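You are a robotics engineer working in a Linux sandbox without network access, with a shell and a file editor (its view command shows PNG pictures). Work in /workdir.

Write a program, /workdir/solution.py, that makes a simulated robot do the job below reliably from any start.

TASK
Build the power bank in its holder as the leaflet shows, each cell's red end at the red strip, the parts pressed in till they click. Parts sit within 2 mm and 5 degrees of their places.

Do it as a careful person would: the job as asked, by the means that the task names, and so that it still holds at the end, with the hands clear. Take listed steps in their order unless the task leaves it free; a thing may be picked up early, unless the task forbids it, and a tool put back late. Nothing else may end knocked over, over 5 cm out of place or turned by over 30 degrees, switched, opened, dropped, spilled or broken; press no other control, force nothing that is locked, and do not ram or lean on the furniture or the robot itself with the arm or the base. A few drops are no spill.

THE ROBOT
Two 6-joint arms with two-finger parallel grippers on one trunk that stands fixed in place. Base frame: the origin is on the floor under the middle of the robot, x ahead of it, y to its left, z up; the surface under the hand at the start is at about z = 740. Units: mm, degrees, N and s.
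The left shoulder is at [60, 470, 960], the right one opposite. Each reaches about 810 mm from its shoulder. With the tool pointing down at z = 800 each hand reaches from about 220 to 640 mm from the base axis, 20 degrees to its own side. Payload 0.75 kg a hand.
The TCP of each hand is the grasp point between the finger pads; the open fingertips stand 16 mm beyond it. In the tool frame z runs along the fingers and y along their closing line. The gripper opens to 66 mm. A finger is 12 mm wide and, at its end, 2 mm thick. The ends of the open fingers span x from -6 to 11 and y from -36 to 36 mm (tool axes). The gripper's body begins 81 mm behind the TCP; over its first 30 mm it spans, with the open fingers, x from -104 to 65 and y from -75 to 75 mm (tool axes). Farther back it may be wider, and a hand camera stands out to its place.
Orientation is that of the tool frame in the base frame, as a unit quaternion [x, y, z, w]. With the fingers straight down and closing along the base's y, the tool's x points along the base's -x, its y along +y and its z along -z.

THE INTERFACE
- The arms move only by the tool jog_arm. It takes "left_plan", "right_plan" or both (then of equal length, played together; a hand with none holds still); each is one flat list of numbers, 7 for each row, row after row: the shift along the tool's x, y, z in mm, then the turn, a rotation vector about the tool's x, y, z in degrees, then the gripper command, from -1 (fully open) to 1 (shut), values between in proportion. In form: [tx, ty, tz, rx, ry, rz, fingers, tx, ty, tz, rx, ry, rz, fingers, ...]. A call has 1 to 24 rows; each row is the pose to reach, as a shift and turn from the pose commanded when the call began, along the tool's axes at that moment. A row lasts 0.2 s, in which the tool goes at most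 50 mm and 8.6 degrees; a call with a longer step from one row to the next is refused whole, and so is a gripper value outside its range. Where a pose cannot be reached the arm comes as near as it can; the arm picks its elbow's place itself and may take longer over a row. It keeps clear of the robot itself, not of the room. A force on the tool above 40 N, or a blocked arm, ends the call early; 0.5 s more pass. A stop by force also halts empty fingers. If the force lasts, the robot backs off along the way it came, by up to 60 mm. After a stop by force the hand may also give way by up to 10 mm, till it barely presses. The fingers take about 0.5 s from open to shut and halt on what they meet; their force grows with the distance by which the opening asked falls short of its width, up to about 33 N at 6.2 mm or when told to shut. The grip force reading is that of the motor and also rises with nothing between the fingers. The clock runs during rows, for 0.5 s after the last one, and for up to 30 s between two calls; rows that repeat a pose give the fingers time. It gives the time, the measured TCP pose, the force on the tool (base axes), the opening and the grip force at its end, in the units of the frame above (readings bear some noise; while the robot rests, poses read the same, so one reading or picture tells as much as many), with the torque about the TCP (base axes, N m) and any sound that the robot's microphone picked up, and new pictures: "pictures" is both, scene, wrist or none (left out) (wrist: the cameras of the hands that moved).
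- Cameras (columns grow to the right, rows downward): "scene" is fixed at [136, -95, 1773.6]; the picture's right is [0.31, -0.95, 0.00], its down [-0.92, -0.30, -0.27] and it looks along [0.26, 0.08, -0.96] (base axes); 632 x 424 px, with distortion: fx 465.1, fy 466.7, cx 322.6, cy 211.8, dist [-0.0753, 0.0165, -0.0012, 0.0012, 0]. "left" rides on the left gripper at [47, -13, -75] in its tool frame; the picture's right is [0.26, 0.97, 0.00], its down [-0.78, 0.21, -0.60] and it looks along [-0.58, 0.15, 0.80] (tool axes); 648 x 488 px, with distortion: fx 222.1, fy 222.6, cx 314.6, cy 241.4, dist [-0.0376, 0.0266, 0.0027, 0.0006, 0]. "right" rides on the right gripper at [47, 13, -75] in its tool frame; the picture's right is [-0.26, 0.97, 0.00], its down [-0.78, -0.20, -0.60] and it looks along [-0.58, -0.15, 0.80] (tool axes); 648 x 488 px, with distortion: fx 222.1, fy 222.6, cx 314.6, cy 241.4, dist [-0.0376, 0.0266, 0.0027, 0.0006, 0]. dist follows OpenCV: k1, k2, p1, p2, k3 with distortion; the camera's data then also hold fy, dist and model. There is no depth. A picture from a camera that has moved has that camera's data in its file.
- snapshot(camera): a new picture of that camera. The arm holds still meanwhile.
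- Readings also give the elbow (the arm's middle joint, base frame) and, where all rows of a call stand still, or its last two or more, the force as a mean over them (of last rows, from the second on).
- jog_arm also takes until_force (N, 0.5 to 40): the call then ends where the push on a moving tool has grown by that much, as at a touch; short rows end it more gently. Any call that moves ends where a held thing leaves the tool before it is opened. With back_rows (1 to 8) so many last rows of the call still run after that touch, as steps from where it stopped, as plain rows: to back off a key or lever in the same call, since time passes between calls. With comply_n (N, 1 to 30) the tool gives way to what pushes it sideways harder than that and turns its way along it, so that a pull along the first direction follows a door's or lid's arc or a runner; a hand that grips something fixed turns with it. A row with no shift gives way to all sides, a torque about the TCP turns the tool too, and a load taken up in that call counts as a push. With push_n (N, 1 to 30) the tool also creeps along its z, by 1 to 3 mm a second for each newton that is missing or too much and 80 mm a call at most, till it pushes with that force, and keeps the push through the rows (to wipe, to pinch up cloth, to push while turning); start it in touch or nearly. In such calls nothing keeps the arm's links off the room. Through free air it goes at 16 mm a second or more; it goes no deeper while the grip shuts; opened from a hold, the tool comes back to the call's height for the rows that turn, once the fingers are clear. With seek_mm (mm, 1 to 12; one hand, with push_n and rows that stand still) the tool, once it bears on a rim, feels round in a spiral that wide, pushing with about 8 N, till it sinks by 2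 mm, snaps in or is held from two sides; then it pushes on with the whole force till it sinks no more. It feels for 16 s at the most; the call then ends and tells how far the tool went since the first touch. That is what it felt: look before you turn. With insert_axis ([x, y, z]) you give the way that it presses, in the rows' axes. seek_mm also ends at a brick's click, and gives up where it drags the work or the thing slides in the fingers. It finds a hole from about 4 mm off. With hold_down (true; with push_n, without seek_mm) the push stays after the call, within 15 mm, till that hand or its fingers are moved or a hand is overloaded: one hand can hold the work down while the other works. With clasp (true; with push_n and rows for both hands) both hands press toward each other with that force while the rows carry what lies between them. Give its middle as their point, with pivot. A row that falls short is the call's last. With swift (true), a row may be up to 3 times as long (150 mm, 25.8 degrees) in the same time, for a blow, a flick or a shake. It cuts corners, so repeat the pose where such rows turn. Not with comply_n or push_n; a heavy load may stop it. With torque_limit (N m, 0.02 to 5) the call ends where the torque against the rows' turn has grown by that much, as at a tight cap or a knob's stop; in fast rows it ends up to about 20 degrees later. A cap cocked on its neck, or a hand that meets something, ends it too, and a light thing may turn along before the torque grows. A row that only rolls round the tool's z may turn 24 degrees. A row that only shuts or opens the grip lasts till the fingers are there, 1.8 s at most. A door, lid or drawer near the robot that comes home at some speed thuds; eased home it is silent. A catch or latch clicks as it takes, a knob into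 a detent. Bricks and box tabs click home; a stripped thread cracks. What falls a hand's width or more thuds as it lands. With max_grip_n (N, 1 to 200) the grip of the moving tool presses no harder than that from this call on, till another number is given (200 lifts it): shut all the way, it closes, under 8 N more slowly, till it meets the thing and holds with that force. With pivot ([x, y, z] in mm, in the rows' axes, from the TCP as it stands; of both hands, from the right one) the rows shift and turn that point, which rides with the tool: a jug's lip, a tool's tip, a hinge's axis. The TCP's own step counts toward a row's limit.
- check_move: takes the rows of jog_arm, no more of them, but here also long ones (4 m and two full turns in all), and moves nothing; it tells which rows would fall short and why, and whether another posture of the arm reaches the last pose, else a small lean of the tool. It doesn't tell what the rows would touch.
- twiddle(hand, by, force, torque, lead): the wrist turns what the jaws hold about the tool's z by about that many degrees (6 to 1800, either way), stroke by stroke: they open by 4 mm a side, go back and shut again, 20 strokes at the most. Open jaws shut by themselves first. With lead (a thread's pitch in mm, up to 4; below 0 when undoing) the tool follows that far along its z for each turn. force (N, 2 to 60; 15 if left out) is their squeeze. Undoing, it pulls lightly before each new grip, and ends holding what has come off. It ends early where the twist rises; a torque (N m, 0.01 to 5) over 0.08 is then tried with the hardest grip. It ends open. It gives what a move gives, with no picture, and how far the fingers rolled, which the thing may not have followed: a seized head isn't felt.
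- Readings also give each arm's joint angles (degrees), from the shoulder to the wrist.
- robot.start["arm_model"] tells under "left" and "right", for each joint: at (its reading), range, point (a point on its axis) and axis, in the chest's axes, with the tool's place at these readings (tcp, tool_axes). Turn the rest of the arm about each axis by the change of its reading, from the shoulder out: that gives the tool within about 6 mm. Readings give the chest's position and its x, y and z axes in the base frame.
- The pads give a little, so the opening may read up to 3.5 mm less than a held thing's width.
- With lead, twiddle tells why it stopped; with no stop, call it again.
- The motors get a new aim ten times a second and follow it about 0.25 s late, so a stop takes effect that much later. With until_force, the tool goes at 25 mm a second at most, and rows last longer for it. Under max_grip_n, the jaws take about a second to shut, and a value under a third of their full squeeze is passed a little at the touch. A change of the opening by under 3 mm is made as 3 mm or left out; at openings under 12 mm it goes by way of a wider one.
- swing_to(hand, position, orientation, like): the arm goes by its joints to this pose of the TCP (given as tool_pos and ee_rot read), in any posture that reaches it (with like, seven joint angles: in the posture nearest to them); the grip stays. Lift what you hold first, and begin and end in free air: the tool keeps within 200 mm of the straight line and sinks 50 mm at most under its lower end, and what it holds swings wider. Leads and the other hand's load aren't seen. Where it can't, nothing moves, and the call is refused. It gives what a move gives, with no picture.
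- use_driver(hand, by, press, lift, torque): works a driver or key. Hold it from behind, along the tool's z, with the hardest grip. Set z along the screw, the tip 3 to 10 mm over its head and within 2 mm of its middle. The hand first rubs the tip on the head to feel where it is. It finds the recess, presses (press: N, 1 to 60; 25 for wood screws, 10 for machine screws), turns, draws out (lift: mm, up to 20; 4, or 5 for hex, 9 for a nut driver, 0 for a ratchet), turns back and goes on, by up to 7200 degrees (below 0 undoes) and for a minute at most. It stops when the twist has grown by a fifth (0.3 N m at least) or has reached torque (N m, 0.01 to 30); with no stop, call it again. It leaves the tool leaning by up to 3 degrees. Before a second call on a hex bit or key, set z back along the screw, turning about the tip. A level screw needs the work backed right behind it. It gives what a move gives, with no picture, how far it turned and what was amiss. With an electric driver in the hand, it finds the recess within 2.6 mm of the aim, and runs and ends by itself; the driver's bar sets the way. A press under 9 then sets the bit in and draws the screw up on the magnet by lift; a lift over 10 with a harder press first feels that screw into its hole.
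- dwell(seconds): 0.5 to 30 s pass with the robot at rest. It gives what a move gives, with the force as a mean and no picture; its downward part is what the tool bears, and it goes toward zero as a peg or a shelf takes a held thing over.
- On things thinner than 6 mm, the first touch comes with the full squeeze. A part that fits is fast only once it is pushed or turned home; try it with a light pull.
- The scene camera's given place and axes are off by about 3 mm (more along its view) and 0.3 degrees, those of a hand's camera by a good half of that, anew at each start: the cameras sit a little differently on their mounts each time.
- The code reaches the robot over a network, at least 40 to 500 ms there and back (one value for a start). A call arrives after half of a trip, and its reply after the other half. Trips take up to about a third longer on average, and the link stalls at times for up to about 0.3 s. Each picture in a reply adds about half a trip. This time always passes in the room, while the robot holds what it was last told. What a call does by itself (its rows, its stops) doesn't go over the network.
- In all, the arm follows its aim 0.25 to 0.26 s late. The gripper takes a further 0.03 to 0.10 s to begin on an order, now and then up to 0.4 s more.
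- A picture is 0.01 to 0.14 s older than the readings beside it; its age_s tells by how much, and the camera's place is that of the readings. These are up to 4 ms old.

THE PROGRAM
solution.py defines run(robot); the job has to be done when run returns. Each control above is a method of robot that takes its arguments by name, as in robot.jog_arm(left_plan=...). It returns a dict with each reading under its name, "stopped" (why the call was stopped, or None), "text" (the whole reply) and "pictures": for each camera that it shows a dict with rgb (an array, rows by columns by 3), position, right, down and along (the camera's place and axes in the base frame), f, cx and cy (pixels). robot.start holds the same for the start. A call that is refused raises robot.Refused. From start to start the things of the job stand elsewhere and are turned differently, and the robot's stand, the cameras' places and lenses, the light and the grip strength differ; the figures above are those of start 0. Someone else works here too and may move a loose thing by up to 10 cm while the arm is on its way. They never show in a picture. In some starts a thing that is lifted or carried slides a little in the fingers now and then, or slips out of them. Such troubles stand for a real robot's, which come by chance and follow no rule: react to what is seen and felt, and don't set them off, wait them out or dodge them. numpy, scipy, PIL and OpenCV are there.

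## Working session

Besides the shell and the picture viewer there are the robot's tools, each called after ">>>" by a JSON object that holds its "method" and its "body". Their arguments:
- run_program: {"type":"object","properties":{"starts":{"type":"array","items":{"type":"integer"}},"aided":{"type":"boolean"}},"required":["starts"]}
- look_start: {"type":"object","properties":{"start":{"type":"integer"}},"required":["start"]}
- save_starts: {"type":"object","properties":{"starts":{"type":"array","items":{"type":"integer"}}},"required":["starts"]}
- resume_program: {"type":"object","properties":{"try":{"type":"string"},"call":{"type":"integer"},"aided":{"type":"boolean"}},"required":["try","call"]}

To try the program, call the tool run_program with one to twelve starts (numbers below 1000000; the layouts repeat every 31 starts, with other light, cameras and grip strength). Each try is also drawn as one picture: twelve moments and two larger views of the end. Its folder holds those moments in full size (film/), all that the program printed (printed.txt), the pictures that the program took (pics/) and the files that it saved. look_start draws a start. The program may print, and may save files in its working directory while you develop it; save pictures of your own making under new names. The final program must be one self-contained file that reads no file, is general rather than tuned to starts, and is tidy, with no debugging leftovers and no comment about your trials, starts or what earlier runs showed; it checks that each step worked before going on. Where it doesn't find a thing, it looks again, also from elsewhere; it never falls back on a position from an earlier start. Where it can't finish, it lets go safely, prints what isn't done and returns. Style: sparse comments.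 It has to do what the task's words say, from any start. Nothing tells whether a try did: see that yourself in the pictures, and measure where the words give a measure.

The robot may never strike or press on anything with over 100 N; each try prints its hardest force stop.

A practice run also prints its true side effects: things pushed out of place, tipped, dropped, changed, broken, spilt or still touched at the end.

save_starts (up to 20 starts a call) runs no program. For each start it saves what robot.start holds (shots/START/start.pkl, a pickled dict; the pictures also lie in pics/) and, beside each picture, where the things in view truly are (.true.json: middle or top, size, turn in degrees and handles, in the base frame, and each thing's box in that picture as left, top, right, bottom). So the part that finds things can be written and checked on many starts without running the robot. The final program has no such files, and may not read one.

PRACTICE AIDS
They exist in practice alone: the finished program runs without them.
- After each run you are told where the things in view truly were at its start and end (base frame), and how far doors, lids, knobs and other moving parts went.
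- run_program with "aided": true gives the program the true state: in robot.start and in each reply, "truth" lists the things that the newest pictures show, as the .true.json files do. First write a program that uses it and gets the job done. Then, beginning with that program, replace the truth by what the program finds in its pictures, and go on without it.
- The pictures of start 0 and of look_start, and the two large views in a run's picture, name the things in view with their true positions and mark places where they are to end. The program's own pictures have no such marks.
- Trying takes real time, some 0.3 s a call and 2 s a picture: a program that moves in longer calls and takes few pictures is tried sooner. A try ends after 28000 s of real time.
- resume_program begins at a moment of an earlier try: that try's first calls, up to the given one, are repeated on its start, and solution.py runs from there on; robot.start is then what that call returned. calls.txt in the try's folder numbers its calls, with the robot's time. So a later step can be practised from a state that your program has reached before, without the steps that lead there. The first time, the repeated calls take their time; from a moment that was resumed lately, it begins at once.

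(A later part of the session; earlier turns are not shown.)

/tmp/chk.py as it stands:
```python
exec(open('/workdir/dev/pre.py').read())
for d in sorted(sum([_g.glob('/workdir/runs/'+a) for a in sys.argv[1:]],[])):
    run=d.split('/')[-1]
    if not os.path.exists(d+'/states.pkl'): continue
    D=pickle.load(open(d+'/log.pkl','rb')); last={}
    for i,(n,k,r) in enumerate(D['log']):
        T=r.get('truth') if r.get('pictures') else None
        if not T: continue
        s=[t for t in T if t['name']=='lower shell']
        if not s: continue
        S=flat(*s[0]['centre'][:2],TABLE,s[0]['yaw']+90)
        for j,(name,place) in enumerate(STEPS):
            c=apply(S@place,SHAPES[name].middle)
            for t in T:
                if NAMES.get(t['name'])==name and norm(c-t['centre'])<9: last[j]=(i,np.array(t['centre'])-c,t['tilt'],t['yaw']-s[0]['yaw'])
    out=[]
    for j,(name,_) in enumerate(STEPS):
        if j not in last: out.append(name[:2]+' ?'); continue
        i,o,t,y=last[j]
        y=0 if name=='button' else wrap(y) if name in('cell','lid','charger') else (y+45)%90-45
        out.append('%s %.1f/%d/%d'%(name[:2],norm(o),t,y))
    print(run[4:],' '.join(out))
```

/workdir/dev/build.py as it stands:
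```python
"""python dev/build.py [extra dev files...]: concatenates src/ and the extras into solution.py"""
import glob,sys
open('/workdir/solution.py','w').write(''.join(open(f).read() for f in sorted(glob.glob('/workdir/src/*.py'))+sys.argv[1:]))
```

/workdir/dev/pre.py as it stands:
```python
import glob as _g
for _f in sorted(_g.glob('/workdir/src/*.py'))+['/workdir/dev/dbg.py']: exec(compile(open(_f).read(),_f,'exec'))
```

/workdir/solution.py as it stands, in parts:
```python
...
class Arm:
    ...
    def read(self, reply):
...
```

>>> {"method": "run_program", "body": {"starts": [351,352,353,354,355,356], "aided": true}}

```text
start 351: the program ran to its end; ended at 1528 s after 699 calls; force stops 1, the hardest at 40 N; side effects: none; picture: runs/111_start351/film.png
truly, at the start (base frame, mm): red contact strip middle [578.0, 250.0, 754.0], turned -90.0 degrees; white contact strip middle [532.0, 250.0, 754.0], turned -90.0 degrees; protection board middle [549.0, -209.0, 754.0], turned -91.0 degrees; round cell middle [409.0, 308.0, 755.0], turned 167.0 degrees; round cell middle [355.0, 250.0, 755.0], turned 90.0 degrees; round cell middle [335.0, 105.0, 749.0], turned 102.0 degrees; round cell middle [453.0, 304.0, 755.0], turned -90.0 degrees; round cell middle [474.0, 248.0, 757.0], turned 67.0 degrees; round cell middle [470.0, 147.0, 752.0], turned -62.0 degrees; charger board middle [521.0, -291.0, 759.0], turned -95.0 degrees; charge gauge middle [390.0, -58.0, 745.0], turned 26.0 degrees; power button middle [663.0, -272.0, 744.0], turned -22.0 degrees; torch module middle [316.0, -267.0, 745.0], turned -66.0 degrees; upper shell middle [310.0, -35.0, 767.0], turned -92.0 degrees; parts board middle [460.0, 250.0, 746.0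], turned -90.0 degrees; thumb nut middle [400.0, 395.0, 758.0], turned -90.0 degrees
truly, at the end (base frame, mm): upper shell middle [485.0, 15.0, 773.0], turned -90.0 degrees; thumb nut middle [400.0, 445.0, 758.0], turned -90.0 degrees; thumb nut middle [400.0, 495.0, 758.0], turned -90.0 degrees; thumb nut middle [400.0, 395.0, 758.0], turned -90.0 degrees; rubber cushion middle [448.0, 445.0, 755.0], turned -90.0 degrees; rubber cushion middle [448.0, 495.0, 755.0], turned -90.0 degrees; thumb nut middle [400.0, 545.0, 758.0], turned -90.0 degrees; stop peg middle [492.0, 445.0, 760.0], turned -90.0 degrees; stop peg middle [492.0, 495.0, 760.0], turned -90.0 degrees; rubber cushion middle [448.0, 395.0, 755.0], turned -90.0 degrees; rubber cushion middle [448.0, 545.0, 755.0], turned -90.0 degrees; stop peg middle [492.0, 395.0, 760.0], turned -90.0 degrees; stop peg middle [492.0, 545.0, 760.0], turned -90.0 degrees; parts board middle [490.0, 470.0, 748.0], turned -90.0 degrees; cross bar middle [535.0, 470.0, 759.0], turned 0.0 degrees; cross bar middle [579.0, 470.0, 759.0], turned 0.0 degrees
263 SETBACK in seat the button does not go in
The power bank is built.
steps ch85 to126 ga177 bu311 gu344 re421 wh452 ce501 ce532 ce561 ce595 ce624 ce652 li695 | clicks 11 calls 699 cpu 117

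start 352: the program ran to its end; ended at 1942 s after 740 calls; force stops 0; side effects: none; picture: runs/111_start352/film.png
truly, at the start (base frame, mm): red contact strip middle [597.0, 238.0, 754.0], turned -92.0 degrees; white contact strip middle [551.0, 240.0, 754.0], turned -92.0 degrees; protection board middle [577.0, -169.0, 754.0], turned -85.0 degrees; round cell middle [376.0, 299.0, 755.0], turned -92.0 degrees; round cell middle [374.0, 245.0, 755.0], turned 88.0 degrees; round cell middle [291.0, 283.0, 749.0], turned -177.0 degrees; round cell middle [474.0, 296.0, 755.0], turned -92.0 degrees; round cell middle [472.0, 242.0, 755.0], turned -92.0 degrees; round cell middle [400.0, 51.0, 749.0], turned 88.0 degrees; charger board middle [558.0, -255.0, 759.0], turned -88.0 degrees; charge gauge middle [356.0, -181.0, 745.0], turned -161.0 degrees; power button middle [322.0, -233.0, 744.0], turned -55.0 degrees; torch module middle [389.0, 33.0, 745.0], turned 169.0 degrees; upper shell middle [318.0, -10.0, 767.0], turned -94.0 degrees; thumb nut middle [400.0, 395.0, 758.0], turned -90.0 degrees; parts board middle [479.0, 242.0, 746.0], turned -92.0 degrees
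truly, at the end (base frame, mm): upper shell middle [485.0, 15.0, 773.0], turned -90.0 degrees; thumb nut middle [400.0, 445.0, 758.0], turned -90.0 degrees; thumb nut middle [400.0, 495.0, 758.0], turned -90.0 degrees; thumb nut middle [400.0, 395.0, 758.0], turned -90.0 degrees; thumb nut middle [400.0, 545.0, 758.0], turned -90.0 degrees; rubber cushion middle [448.0, 445.0, 755.0], turned -90.0 degrees; rubber cushion middle [448.0, 495.0, 755.0], turned -90.0 degrees; stop peg middle [492.0, 445.0, 760.0], turned -90.0 degrees; stop peg middle [492.0, 495.0, 760.0], turned -90.0 degrees; rubber cushion middle [448.0, 395.0, 755.0], turned -90.0 degrees; rubber cushion middle [448.0, 545.0, 755.0], turned -90.0 degrees; stop peg middle [492.0, 395.0, 760.0], turned -90.0 degrees; stop peg middle [492.0, 545.0, 760.0], turned -90.0 degrees; parts board middle [490.0, 470.0, 748.0], turned -90.0 degrees; cross bar middle [535.0, 470.0, 759.0], turned 0.0 degrees; cross bar middle [579.0, 470.0, 759.0], turned 0.0 degrees
89 SETBACK in check_grip the torch is not in the fingers as it should be
111 SETBACK in check_grip the torch is not in the fingers as it should be
143 SETBACK in pick the torch is not where it was
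317 SETBACK in seat the button does not go in
The power bank is built.
steps ch73 to190 ga240 bu367 gu410 re453 wh494 ce532 ce565 ce600 ce626 ce658 ce692 li736 | clicks 11 calls 740 cpu 128

start 353: the program ran to its end; ended at 1574 s after 690 calls; force stops 0; side effects: none; picture: runs/111_start353/film.png
truly, at the start (base frame, mm): red contact strip middle [587.0, 284.0, 754.0], turned -94.0 degrees; white contact strip middle [541.0, 288.0, 754.0], turned -94.0 degrees; protection board middle [562.0, -120.0, 754.0], turned -85.0 degrees; round cell middle [304.0, 353.0, 753.0], turned -107.0 degrees; round cell middle [443.0, 272.0, 755.0], turned -106.0 degrees; round cell middle [238.0, 204.0, 749.0], turned 34.0 degrees; round cell middle [466.0, 348.0, 755.0], turned -94.0 degrees; round cell middle [462.0, 294.0, 755.0], turned -94.0 degrees; round cell middle [506.0, 225.0, 755.0], turned 165.0 degrees; charger board middle [542.0, -206.0, 759.0], turned -89.0 degrees; charge gauge middle [396.0, -146.0, 751.0], turned -179.0 degrees; power button middle [327.0, -171.0, 744.0], turned 156.0 degrees; torch module middle [267.0, -80.0, 745.0], turned 142.0 degrees; upper shell middle [320.0, 61.0, 767.0], turned -104.0 degrees; lower shell middle [485.0, 65.0, 762.0], turned -90.0 degrees; parts board middle [493.0, -162.0, 747.0], turned -85.0 degrees
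truly, at the end (base frame, mm): upper shell middle [485.0, 65.0, 773.0], turned -90.0 degrees; thumb nut middle [400.0, 495.0, 758.0], turned -90.0 degrees; thumb nut middle [400.0, 445.0, 758.0], turned -90.0 degrees; thumb nut middle [400.0, 545.0, 758.0], turned -90.0 degrees; rubber cushion middle [448.0, 495.0, 755.0], turned -90.0 degrees; rubber cushion middle [448.0, 445.0, 755.0], turned -90.0 degrees; stop peg middle [492.0, 495.0, 760.0], turned -90.0 degrees; stop peg middle [492.0, 445.0, 760.0], turned -90.0 degrees; rubber cushion middle [448.0, 545.0, 755.0], turned -90.0 degrees; stop peg middle [492.0, 545.0, 760.0], turned -90.0 degrees; thumb nut middle [400.0, 595.0, 758.0], turned -90.0 degrees; parts board middle [490.0, 520.0, 748.0], turned -90.0 degrees; rubber cushion middle [448.0, 595.0, 755.0], turned -90.0 degrees; cross bar middle [535.0, 520.0, 759.0], turned 0.0 degrees; stop peg middle [492.0, 595.0, 760.0], turned -90.0 degrees; cross bar middle [579.0, 520.0, 759.0], turned 0.0 degrees
281 SETBACK in seat the button does not go in
The power bank is built.
steps ch79 to123 ga195 bu328 gu367 re404 wh446 ce478 ce515 ce546 ce579 ce614 ce643 li686 | clicks 11 calls 690 cpu 110

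start 354: the program ran to its end; ended at 1925 s after 811 calls; force stops 0; side effects: none; picture: runs/111_start354/film.png
truly, at the start (base frame, mm): red contact strip middle [628.0, 200.0, 754.0], turned -90.0 degrees; white contact strip middle [582.0, 200.0, 754.0], turned -90.0 degrees; protection board middle [629.0, -208.0, 754.0], turned -83.0 degrees; round cell middle [322.0, 276.0, 749.0], turned 49.0 degrees; round cell middle [405.0, 200.0, 755.0], turned 90.0 degrees; round cell middle [362.0, 145.0, 755.0], turned 99.0 degrees; round cell middle [470.0, 311.0, 749.0], turned -89.0 degrees; round cell middle [518.0, 195.0, 757.0], turned 66.0 degrees; round cell middle [488.0, 106.0, 754.0], turned 53.0 degrees; charger board middle [613.0, -294.0, 759.0], turned -86.0 degrees; charge gauge middle [526.0, -243.0, 751.0], turned -131.0 degrees; power button middle [347.0, -236.0, 744.0], turned -77.0 degrees; torch module middle [545.0, -369.0, 745.0], turned 26.0 degrees; upper shell middle [352.0, -14.0, 767.0], turned -90.0 degrees; parts board middle [510.0, 200.0, 746.0], turned -90.0 degrees; thumb nut middle [450.0, 345.0, 758.0], turned -90.0 degrees
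truly, at the end (base frame, mm): upper shell middle [535.0, -35.0, 773.0], turned -90.0 degrees; thumb nut middle [450.0, 496.0, 758.0], turned -90.0 degrees; rubber cushion middle [498.0, 496.0, 755.0], turned -90.0 degrees; stop peg middle [542.0, 495.0, 760.0], turned -90.0 degrees; stop peg middle [542.0, 395.0, 760.0], turned -90.0 degrees; rubber cushion middle [498.0, 345.0, 755.0], turned -90.0 degrees; parts board middle [540.0, 420.0, 748.0], turned -90.0 degrees; stop peg middle [542.0, 345.0, 760.0], turned -90.0 degrees; cross bar middle [585.0, 420.0, 759.0], turned 0.0 degrees; clamp base middle [525.0, 645.0, 770.0], turned -90.0 degrees; cross bar middle [629.0, 420.0, 759.0], turned 0.0 degrees; parts board middle [561.0, -252.0, 747.0], turned -82.0 degrees; parts board middle [511.0, 201.0, 746.0], turned -91.0 degrees
287 SETBACK in seat the button does not go in
The power bank is built.
steps ch78 to125 ga185 bu335 gu375 re428 wh493 ce553 ce608 ce661 ce696 ce735 ce769 li807 | clicks 11 calls 811 cpu 119

start 355: the program ran to its end; ended at 1706 s after 719 calls; force stops 0; side effects: none; picture: runs/111_start355/film.png
truly, at the start (base frame, mm): red contact strip middle [601.0, 233.0, 754.0], turned -94.0 degrees; white contact strip middle [555.0, 236.0, 754.0], turned -94.0 degrees; protection board middle [579.0, -174.0, 754.0], turned -86.0 degrees; round cell middle [382.0, 303.0, 755.0], turned -94.0 degrees; round cell middle [297.0, 304.0, 749.0], turned -172.0 degrees; round cell middle [282.0, 165.0, 749.0], turned 49.0 degrees; round cell middle [492.0, 287.0, 757.0], turned -121.0 degrees; round cell middle [476.0, 242.0, 755.0], turned -94.0 degrees; round cell middle [450.0, 189.0, 757.0], turned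 31.0 degrees; charger board middle [557.0, -259.0, 759.0], turned -90.0 degrees; charge gauge middle [614.0, -45.0, 745.0], turned -160.0 degrees; power button middle [465.0, -321.0, 744.0], turned -140.0 degrees; torch module middle [605.0, -336.0, 745.0], turned 50.0 degrees; upper shell middle [334.0, -84.0, 767.0], turned -92.0 degrees; lower shell middle [485.0, 15.0, 762.0], turned -90.0 degrees; parts board middle [483.0, 241.0, 746.0], turned -94.0 degrees
truly, at the end (base frame, mm): upper shell middle [485.0, 15.0, 773.0], turned -90.0 degrees; thumb nut middle [400.0, 495.0, 758.0], turned -90.0 degrees; thumb nut middle [400.0, 445.0, 758.0], turned -90.0 degrees; thumb nut middle [400.0, 545.0, 758.0], turned -90.0 degrees; thumb nut middle [400.0, 395.0, 758.0], turned -90.0 degrees; rubber cushion middle [448.0, 495.0, 755.0], turned -90.0 degrees; rubber cushion middle [448.0, 445.0, 755.0], turned -90.0 degrees; stop peg middle [492.0, 495.0, 760.0], turned -90.0 degrees; stop peg middle [492.0, 445.0, 760.0], turned -90.0 degrees; rubber cushion middle [448.0, 395.0, 755.0], turned -90.0 degrees; stop peg middle [492.0, 545.0, 760.0], turned -90.0 degrees; stop peg middle [492.0, 395.0, 760.0], turned -90.0 degrees; parts board middle [490.0, 470.0, 748.0], turned -90.0 degrees; cross bar middle [535.0, 470.0, 759.0], turned 0.0 degrees; cross bar middle [579.0, 470.0, 759.0], turned 0.0 degrees; clamp base middle [475.0, 695.0, 770.0], turned -90.0 degrees
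140 SET DOWN
140 FETCH True
261 SETBACK in seat the button does not go in
The power bank is built.
steps ch70 to115 ga188 bu310 gu347 re390 wh440 ce491 ce524 ce558 ce592 ce624 ce661 li715 | clicks 11 calls 719 cpu 119

start 356: the program ran to its end; ended at 1674 s after 711 calls; force stops 0; side effects: none; picture: runs/111_start356/film.png
truly, at the start (base frame, mm): red contact strip middle [628.0, 200.0, 754.0], turned -90.0 degrees; white contact strip middle [582.0, 200.0, 754.0], turned -90.0 degrees; protection board middle [564.0, -212.0, 754.0], turned -83.0 degrees; round cell middle [318.0, 248.0, 749.0], turned 51.0 degrees; round cell middle [317.0, 195.0, 749.0], turned -45.0 degrees; round cell middle [405.0, 146.0, 755.0], turned -90.0 degrees; round cell middle [453.0, 260.0, 755.0], turned -156.0 degrees; round cell middle [503.0, 200.0, 755.0], turned -90.0 degrees; round cell middle [434.0, 55.0, 749.0], turned 66.0 degrees; charger board middle [546.0, -298.0, 759.0], turned -87.0 degrees; charge gauge middle [656.0, -303.0, 745.0], turned -123.0 degrees; power button middle [635.0, -259.0, 744.0], turned 107.0 degrees; torch module middle [448.0, -32.0, 745.0], turned -57.0 degrees; upper shell middle [372.0, -44.0, 767.0], turned -95.0 degrees; lower shell middle [535.0, -35.0, 762.0], turned -90.0 degrees; parts board middle [496.0, -255.0, 747.0], turned -83.0 degrees
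truly, at the end (base frame, mm): upper shell middle [535.0, -35.0, 773.0], turned -90.0 degrees; thumb nut middle [450.0, 495.0, 758.0], turned -90.0 degrees; thumb nut middle [450.0, 445.0, 758.0], turned -90.0 degrees; thumb nut middle [450.0, 395.0, 758.0], turned -90.0 degrees; rubber cushion middle [498.0, 495.0, 755.0], turned -90.0 degrees; rubber cushion middle [498.0, 445.0, 755.0], turned -90.0 degrees; rubber cushion middle [498.0, 395.0, 755.0], turned -90.0 degrees; thumb nut middle [450.0, 345.0, 758.0], turned -90.0 degrees; stop peg middle [542.0, 495.0, 760.0], turned -90.0 degrees; stop peg middle [542.0, 445.0, 760.0], turned -90.0 degrees; stop peg middle [542.0, 395.0, 760.0], turned -90.0 degrees; rubber cushion middle [498.0, 345.0, 755.0], turned -90.0 degrees; parts board middle [540.0, 420.0, 748.0], turned -90.0 degrees; stop peg middle [542.0, 345.0, 760.0], turned -90.0 degrees; cross bar middle [585.0, 420.0, 759.0], turned 0.0 degrees; clamp base middle [525.0, 645.0, 770.0], turned -90.0 degrees
46 SETBACK in check_grip the charger is not in the fingers as it should be
The power bank is built.
steps ch92 to142 ga204 bu245 gu276 re341 wh386 ce439 ce490 ce542 ce575 ce606 ce639 li707 | clicks 11 calls 711 cpu 119
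```

```bash
cd /workdir; python /tmp/chk.py '111*'
```

```text
start351 ch 0.5/0/0 to 1.2/0/1 ga 1.0/0/0 bu 1.6/0/0 gu 1.1/0/0 re 1.4/5/0 wh 1.1/0/0 ce 1.1/27/1 ce 1.1/29/0 ce 0.4/28/1 ce 0.4/5/1 ce 0.4/14/0 ce 0.4/158/-180 li 2.1/0/0
start352 ch 0.5/0/0 to 1.2/0/0 ga 1.4/0/0 bu 1.6/0/0 gu 1.1/0/0 re 0.6/0/0 wh 0.6/0/0 ce 1.1/71/2 ce 0.4/28/0 ce 0.4/6/0 ce 0.4/6/0 ce 0.4/7/0 ce 0.4/6/0 li 2.1/0/0
start353 ch 0.5/0/0 to 1.2/0/-1 ga 1.4/0/-1 bu 1.6/0/0 gu 1.1/0/0 re 0.6/0/0 wh 0.6/0/0 ce 1.1/31/1 ce 1.1/123/-180 ce 0.4/8/0 ce 0.4/17/0 ce 0.4/152/-180 ce 0.4/17/-1 li 2.1/0/-1
start354 ch 0.5/0/0 to 1.2/0/0 ga 1.4/0/0 bu 2.1/0/0 gu 0.5/0/0 re 0.6/0/0 wh 0.6/0/0 ce 1.1/98/178 ce 1.1/15/0 ce 0.4/18/0 ce 0.4/25/0 ce 0.4/107/-180 ce 0.4/36/0 li 1.8/0/0
start355 ch 0.5/0/0 to 1.2/0/0 ga 1.4/0/0 bu 1.6/0/0 gu 0.5/0/0 re 0.6/0/0 wh 0.6/0/0 ce 1.1/25/0 ce 1.1/39/0 ce 0.4/5/0 ce 0.4/2/0 ce 0.4/28/-1 ce 0.4/28/-1 li 1.8/0/0
start356 ch 0.5/0/0 to 1.9/0/0 ga 1.0/0/0 bu 1.6/0/0 gu 0.5/0/0 re 1.4/0/0 wh 1.2/0/0 ce 1.1/84/-2 ce 1.1/6/0 ce 0.4/62/0 ce 0.4/31/0 ce 0.4/49/0 ce 0.4/9/1 li 1.8/0/0
```

View /workdir/runs/111_start354/film.png

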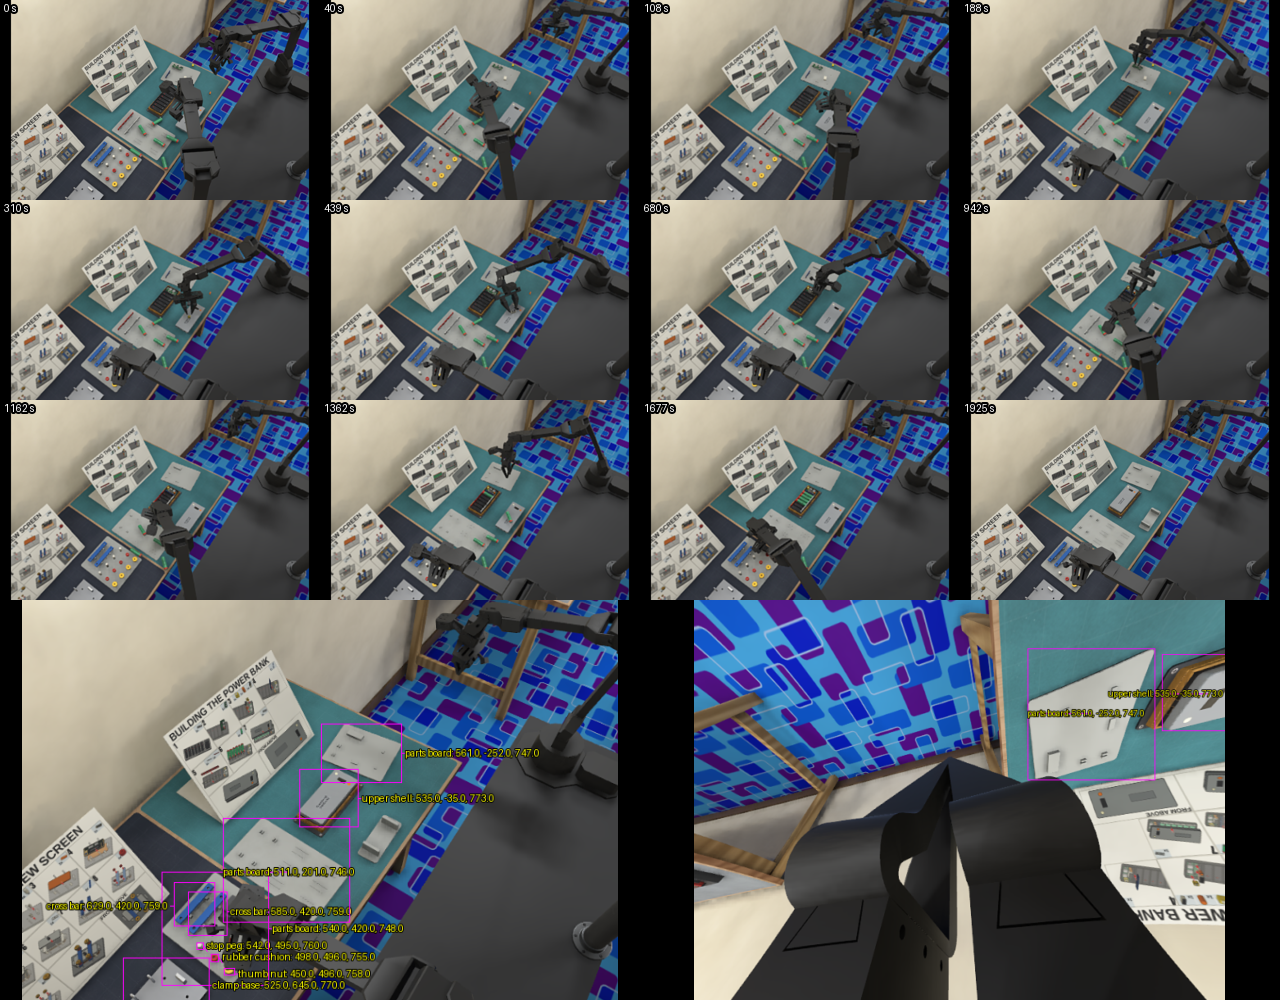

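```bash
cd /workdir; cat /tmp/chk.py; cat /tmp/v.py; sed -n 215,442p src/h_hands.py
```

```text
exec(open('/workdir/dev/pre.py').read())
for d in sorted(sum([_g.glob('/workdir/runs/'+a) for a in sys.argv[1:]],[])):
    run=d.split('/')[-1]
    if not os.path.exists(d+'/states.pkl'): continue
    D=pickle.load(open(d+'/log.pkl','rb')); last={}
    for i,(n,k,r) in enumerate(D['log']):
        T=r.get('truth') if r.get('pictures') else None
        if not T: continue
        s=[t for t in T if t['name']=='lower shell']
        if not s: continue
        S=flat(*s[0]['centre'][:2],TABLE,s[0]['yaw']+90)
        for j,(name,place) in enumerate(STEPS):
            c=apply(S@place,SHAPES[name].middle)
            for t in T:
                if NAMES.get(t['name'])==name and norm(c-t['centre'])<9: last[j]=(i,np.array(t['centre'])-c,t['tilt'],t['yaw']-s[0]['yaw'])
    out=[]
    for j,(name,_) in enumerate(STEPS):
        if j not in last: out.append(name[:2]+' ?'); continue
        i,o,t,y=last[j]
        y=0 if name=='button' else wrap(y) if name in('cell','lid','charger') else (y+45)%90-45
        out.append('%s %.1f/%d/%d'%(name[:2],norm(o),t,y))
    print(run[4:],' '.join(out))
exec(open('/workdir/dev/pre.py').read())
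# usage: v.py run call,call,... [half scale cols]   (nearest earlier picture of each call)
D=load(sys.argv[1]); base=D['base']; ims=[]; lab=[]
half=int(sys.argv[3]) if len(sys.argv)>3 else 70; sc=float(sys.argv[4]) if len(sys.argv)>4 else 3
for c in map(int,sys.argv[2].split(',')):
    while not D['log'][c-base][2].get('pictures'): c-=1
    n,k,r=D['log'][c-base]
    for side,p in r.get('pictures',{}).items():
        v=View(p,MOUNTS.get(side)); ims.append(crop(v,TIP+Z*3,half,sc) if half else cv2.resize(p['rgb'][::-1,::-1],None,fx=sc,fy=sc)); lab.append(c)
mont(ims,min(len(ims),int(sys.argv[5]) if len(sys.argv)>5 else 3),'/tmp/v.png',labels=lab)
def rest(bench, part, step):
    """Puts the held part down on the lid, to take it anew."""
    arm = step.arm
    bench.travel(arm, hover(arm, step.T @ inv(arm.hold), 15), 'wrist')
    check_grip(arm)
    if not take_bearing(bench, arm, [bench.named('lid')], 3):
        bench.parts.remove(bench.named('lid'))
        raise Setback('the lid is not where it was')
    glide(arm, shifted(step.T, Z * 4) @ inv(arm.hold))
    glide(arm, shifted(step.T, -Z * 0.8) @ inv(arm.hold), step=2, free=False)
    let_go(arm, 10)
    part.T = resting(part.shape, part.T, apply(step.T, part.shape.points)[:, 2].min())
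    rise(arm, 35)


def load(arm, forces, narrow=False):
    """Bears down with the tips, which are in touch, by steps of force till something clicks; then eases off again."""
    start, tip, lead, low, back = arm.aim, arm.tip, arm.give(arm.q, -Z), 0, np.zeros(6)
    with contextlib.suppress(Setback):
        for force in forces:
            if not arm.link.clicked:
                send({arm: start + back + np.outer(np.linspace(low, force, 4)[1:], lead)})
                low = force
                if narrow:  # the tips creep sideways under load
                    back += arm.joints_for(shifted(arm.tool, (tip - arm.tip) * (1, 1, 0))) - arm.joints_for(arm.tool)
        if low:
            send({arm: start + np.outer((0.5, 0), low * lead + back)})
    if arm.tip[2] > tip[2] + 10:
        arm.steady()


def stances(bench, arm, tip, step=3):
    """The tool's poses with its tips at a point and its jaws about level, and their costs."""
    R = turn(Z * heading(tip - arm.shoulder)) @ attitudes(step)
    R = R[np.abs(R[..., 2, 1]) < 0.3]
    T = pose(tip - R @ TIP, R)
    cost = bench.strain(arm, T) + (T[:, 2, 1] / 0.2) ** 2
    ok = np.isfinite(cost) & ((T[:, 2, :3] @ PALM.points.T).min(1) + T[:, 2, 3] > TABLE + 6)
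    return T[ok], cost[ok]


def pressing(bench, points):
    """The arm that reaches some points best with shut fingers, and its pose at the first of them."""
    def cost(option):
        arm, T = option
        return max(strain(arm.joints_for(shifted(T, p - points[0]))) for p in points) + \
            (angle_between(T[:3, 2], -Z) / 20) ** 2 + 0.5 * (arm.q[1] < 0)
    arm, T = min(((arm, pointed(arm, points[0], tilt)) for arm in bench.arms for tilt in range(0, 52, 4)), key=cost)
    arm.grip = 0
    return arm, T


def touch(bench, arm, T, marks):
    """Sets the fingers' ends on the surface at the tips of a pose."""
    T = shifted(T, Z * (5 * abs(T[2, 0]) + 2 * abs(T[2, 1])))
    if max(gap(arm.tool, T)) > 35:
        bench.park(bench.other(arm))
        bench.travel(arm, shifted(T, Z * 10), 'wrist')
    else:
        glide(arm, shifted(T, Z * 8), 'wrist')
    if arm.opening > arm.grip + 3:
        arm.grip = arm.opening + 4
        raise Setback('something is between the fingers')
    if not take_bearing(bench, arm, marks, 2.5):
        raise Setback('the work is not seen')
    glide(arm, shifted(T, Z * 4), step=2)
    settle_at(arm, shifted(T, Z * 4), 0.8)
    glide(arm, shifted(T, -Z * 2), step=2, free=False)
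    return T


def press(bench, arm, T, marks, narrow=False):
    """Presses on a part that lies in its place; true if it clicks."""
    bench.link.listen()
    touch(bench, arm, T, marks)
    load(arm, FORCES, narrow)
    rise(arm, 20)
    return bench.link.clicked


def press_home(bench, part, place, arm=None, tries=3):
    """Presses a part down into its place, with an arm as it stands or else with the best one; true if it clicks."""
    grip, points = PRESSED_FROM_ABOVE.get(part.name, (0, [Z * part.shape.middle[2]]))
    points = apply(place, part.shape.middle) + np.array(points[:tries])
    if arm:
        T = arm.tool
    else:
        options = [(cost + (angle_between(T[:3, 2], -Z) / 20) ** 2 - 100 * abs(T[1, 1]), arm, T)
                   for arm in bench.arms for T, cost in zip(*stances(bench, arm, points[0]))]
        if not options:
            raise Setback(f'the {part.name} cannot be pressed')
        _, arm, T = min(options, key=lambda option: option[0])
    arm.grip, lowest_corner = grip, apply(T, TIP) - T[:3, 0] * (4, 4, 0) * np.sign(T[2, 0]) * part.kind.small
    clicked = any(press(bench, arm, shifted(T, point - lowest_corner), bench.landmarks(part), part.kind.small) for point in points)
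    rise(arm, 30)
    return clicked


def line_up(bench, arm, marks, T):
    """Brings the held part to a pose by what the camera shows."""
    for _ in range(2):
        check_grip(arm)
        take_bearing(bench, arm, marks)
        goal = T @ inv(arm.hold)
        if norm((arm.tip - apply(goal, TIP)) * (1, 1, 0.3)) < 0.8 and gap(arm.tool, goal)[1] < 1:
            return
        glide(arm, goal, step=3)
        settle_at(arm, goal, 0.7, 2)
    if norm(arm.tip - apply(goal, TIP)) > 5:
        raise Setback('an arm is off its way')


def offset_in_touch(bench, arm, marks, place):
    """How far the held part's middle and its ends are from their places; since it touches, it cannot be lower than those."""
    check_grip(arm)
    take_bearing(bench, arm, marks)
    T, shape = arm.tool @ arm.hold, arm.held.shape
    ray = apply(T, shape.middle) - arm.camera_at(arm.q)[:3, 3]
    T = shifted(T, ray / ray[2] * np.clip(place[2, 3] - T[2, 3], 0, 4))
    arm.hold = inv(arm.tool) @ T
    points = np.outer((0, -1, 1), X * shape.high[0])
    return apply(T, points) - apply(place, points)


def way_in(part, place, drop, outward):
    """The legs by which a part goes into its place from just above it: each a row of poses and a force to bear with."""
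    entry = part.kind.entry
    if part.name == 'cell':  # the red end first, and against its strip
        stops = (-3.5, 8, entry + 8), (-3.5, 8, entry + 0.5), (2, 8, entry + 0.5), (2, 4, entry - 5), (0, 2, drop)
        return [([shifted(nosed(place, angle), (x, 0, z)) for x, angle, z in stops], 0 * Z)]
    if 'strip' in part.name:  # down on the ribs, and along them to the wall
        legs = [([(-1.2, entry + 2.5), (-1.2, entry - 1)], 0, 0), ([(-0.5, entry - 1.5)], 0.5, 1.5),
                ([(0.5, entry - 2)], 2, 1.5), ([(0.3, drop)], 1, 1.5)]
        return [([shifted(place, (outward * x, 0.7, z)) for x, z in stops], outward * X * aside - Z * down)
                for stops, aside, down in legs]
    return [([shifted(place, Z * z) for z in [entry + 2.5, entry - 3] + [drop - 1] * part.kind.thin], 0 * Z)]


def follow(arm, legs, shift):
    """Takes the held part slowly along legs."""
    for poses, arm.push in legs:
        tools = [arm.tool] + [shifted(T, shift) @ inv(arm.hold) for T in poses]
        move({arm: np.vstack([arm.line(B, 2, A) for A, B in zip(tools, tools[1:])])}, free=False)
    arm.push = np.zeros(3)


def lower(bench, arm, marks, place, drop):
    """Lowers the held part into its place, and presses a small one home; false if that does not work."""
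    part, kind, pressed = arm.held, arm.held.kind, 0
    legs = way_in(part, place, drop, np.sign(place[0, 3] - bench.shell.T[0, 3]))
    above = legs[0][0].pop(0)
    for attempt, dither in enumerate(DITHERS):
        if kind.thin and attempt:
            find_hold(bench, arm)
        if attempt and strain(arm.joints_for(place @ inv(arm.hold))) > 40:
            raise Setback(f'the {part.name} has shifted in the fingers')
        if kind.thin or not attempt:
            glide(arm, shifted(above, Z * 5) @ inv(arm.hold), 'wrist')
        line_up(bench, arm, marks, shifted(above, dither))
        follow(arm, legs, dither)
        load(arm, [4] * (part.name != 'cell'))
        off = offset_in_touch(bench, arm, marks, place)
        if bench.link.clicked or norm(off[0, :2]) < 2 + kind.thin / 2 and off[0, 2] < drop + 3.5 + kind.thin and \
                off[:, 2].max() < (kind.entry - 1.2 if kind.thin else max(drop + 5, kind.entry - 4)):
            load(arm, FORCES if kind.small else FORCES[:kind.thin])
            pressed += 1
            if bench.link.clicked or not kind.small:
                return True
        glide(arm, shifted(arm.tool, Z * (kind.entry + 4 + 10 * kind.thin - off[:, 2].min())), 'wrist', 3, False)
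        if pressed == 3:
            break
    if part.name == 'button' and pressed == 3:  # its ends look alike, but only one of them fits
        arm.hold = arm.hold @ (kind.symmetries[1] if (arm.tool @ arm.hold)[2, 2] > 0 else UPRIGHT)
        part.symmetries = kind.symmetries[::2]
    else:
        part.failures += 1 + kind.small
    return False


def seat(bench, part, step):
    arm, kind, marks, hold = step.arm, part.kind, bench.landmarks(part), step.arm.hold
    bench.travel(arm, hover(arm, step.T @ inv(hold), kind.entry + 22), 'wrist')
    find_hold(bench, arm)
    if not take_bearing(bench, arm, marks, 3):
        raise Setback('the shell is not seen')
    if kind.thin:
        post_witness(bench, arm, step.T, marks)
        find_hold(bench, arm)
    place = nosed(kind.likes(step.T, step.T @ inv(hold) @ arm.hold), -kind.nose / 2)
    drop = drop_for(bench, part, place @ inv(arm.hold), arm.width, 3) if kind.entry > 5 else 0
    if drop is None or not np.isfinite(strain(arm.joints_for(place @ inv(arm.hold)))) or gap(hold, arm.hold)[1] > 12:
        raise Setback(f'the {part.name} has shifted in the fingers')
    bench.link.listen()
    if not lower(bench, arm, marks, place, drop):
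        raise Setback(f'the {part.name} does not go in')
    ease(arm, part, 2.5)
    let_go(arm, 8 if kind.thin else 4)
    rise(arm, 20)
    arm.steady()
    if kind.thin or bench.link.clicked:
        rise(arm, 30)
    elif not press_home(bench, part, place, None if part.name == 'charger' else arm):
        raise Setback(f'the {part.name} does not click')
    part.T = place
    if kind.thin and not in_place(bench, part):
        raise Setback(f'the {part.name} is not in its place')
    part.seated = True


def overhang(part, place):
    """How far the two ends of a long part are from their places."""
    ends = np.outer(SIDES, np.eye(3)[part.shape.high.argmax()] * (part.shape.high.max() - 2)) + 12 * Z * part.kind.thin
    return apply(inv(place) @ part.T, ends) - ends


def in_place(bench, part):
    """Tells by a look whether a part stands where it has been put."""
    place, across = part.T, part.T[:3, 1] * part.kind.thin
    view = bench.look(part.middle, 130, across * np.sign(across @ (part.middle - bench.shell.middle)) - 1.2 * Z)
    Fit([(view, bench.scene(bench.landmarks() + [part]))],
        [freedom([view], part.middle, 3, 1), freedom([part], part.middle, 1.5, 1.5)], (20, 8, 3))
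    view.cover(bench.things(part))
    if part.name == 'gauge':  # in its socket, its sides are in deep shade
        shows = top_shown(part, view) > 0.3
    else:
        shows = part.kind.thin or part.kind.marks.agreement(part.T[None], [view])[0][0] > 0.2
    off, part.T = overhang(part, place), place
    return shows and share(part) > 0.4 and norm(off).max() < 2.5 + 2 * (not part.kind.thin)
```

```bash
cd /workdir; python dev/build.py; python - <<'EOF'
import ast,re,collections
s=open('/workdir/solution.py').read()
print(len(s.splitlines()), max(map(len,s.splitlines())), [i+1 for i,l in enumerate(s.splitlines()) if len(l)>140])
t=ast.parse(s)
names=collections.Counter(re.findall(r'[A-Za-z_]\w*',s))
defs=[n.name for n in ast.walk(t) if isinstance(n,(ast.FunctionDef,ast.ClassDef))]
for n in t.body:
    if isinstance(n,ast.Assign):
        defs+=[x.id for tt in n.targets for x in ast.walk(tt) if isinstance(x,ast.Name)]
    if isinstance(n,(ast.Import,ast.ImportFrom)): defs+=[a.asname or a.name for a in n.names]
print([d for d in defs if names[d]<2 and not d.startswith('__')])
print(re.findall(r'open\(|truth|pickle|print\(.*',s))
EOF
cp solution.py /tmp/final_b.py; head -30 solution.py
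```

```text
2491 138 []
['run']
["print(f'Stopped, since {trouble}.')", 'print(f\'Not put in: {", ".join(name for name, _ in undone(bench))}.\')', "print('The power bank is built' + (', but a part in it has come loose.' if missing_clicks(bench) > 0 else '.'))"]
"""Builds the power bank in its holder with two soft arms, guided by the hand cameras."""
import contextlib
import functools
import itertools

import cv2
import numpy as np
from scipy.spatial import ConvexHull
from scipy.spatial.transform import Rotation

TABLE = 740.0
X, Y, Z = np.eye(3)


# ---------------------------------------------------------------- poses

def turn(vector):
    """Rotation matrix of a rotation vector in degrees."""
    return cv2.Rodrigues(np.radians(np.asarray(vector, float)))[0]


def turn_of(matrix):
    return Rotation.from_matrix(matrix[..., :3, :3]).as_rotvec(degrees=True)


def pose(position=(0, 0, 0), rotation=np.eye(3)):
    T = np.zeros(np.broadcast_shapes(np.shape(position)[:-1], rotation.shape[:-2]) + (4, 4))
    T[..., :3, :3], T[..., :3, 3], T[..., 3, 3] = rotation, position, 1
    return T
```

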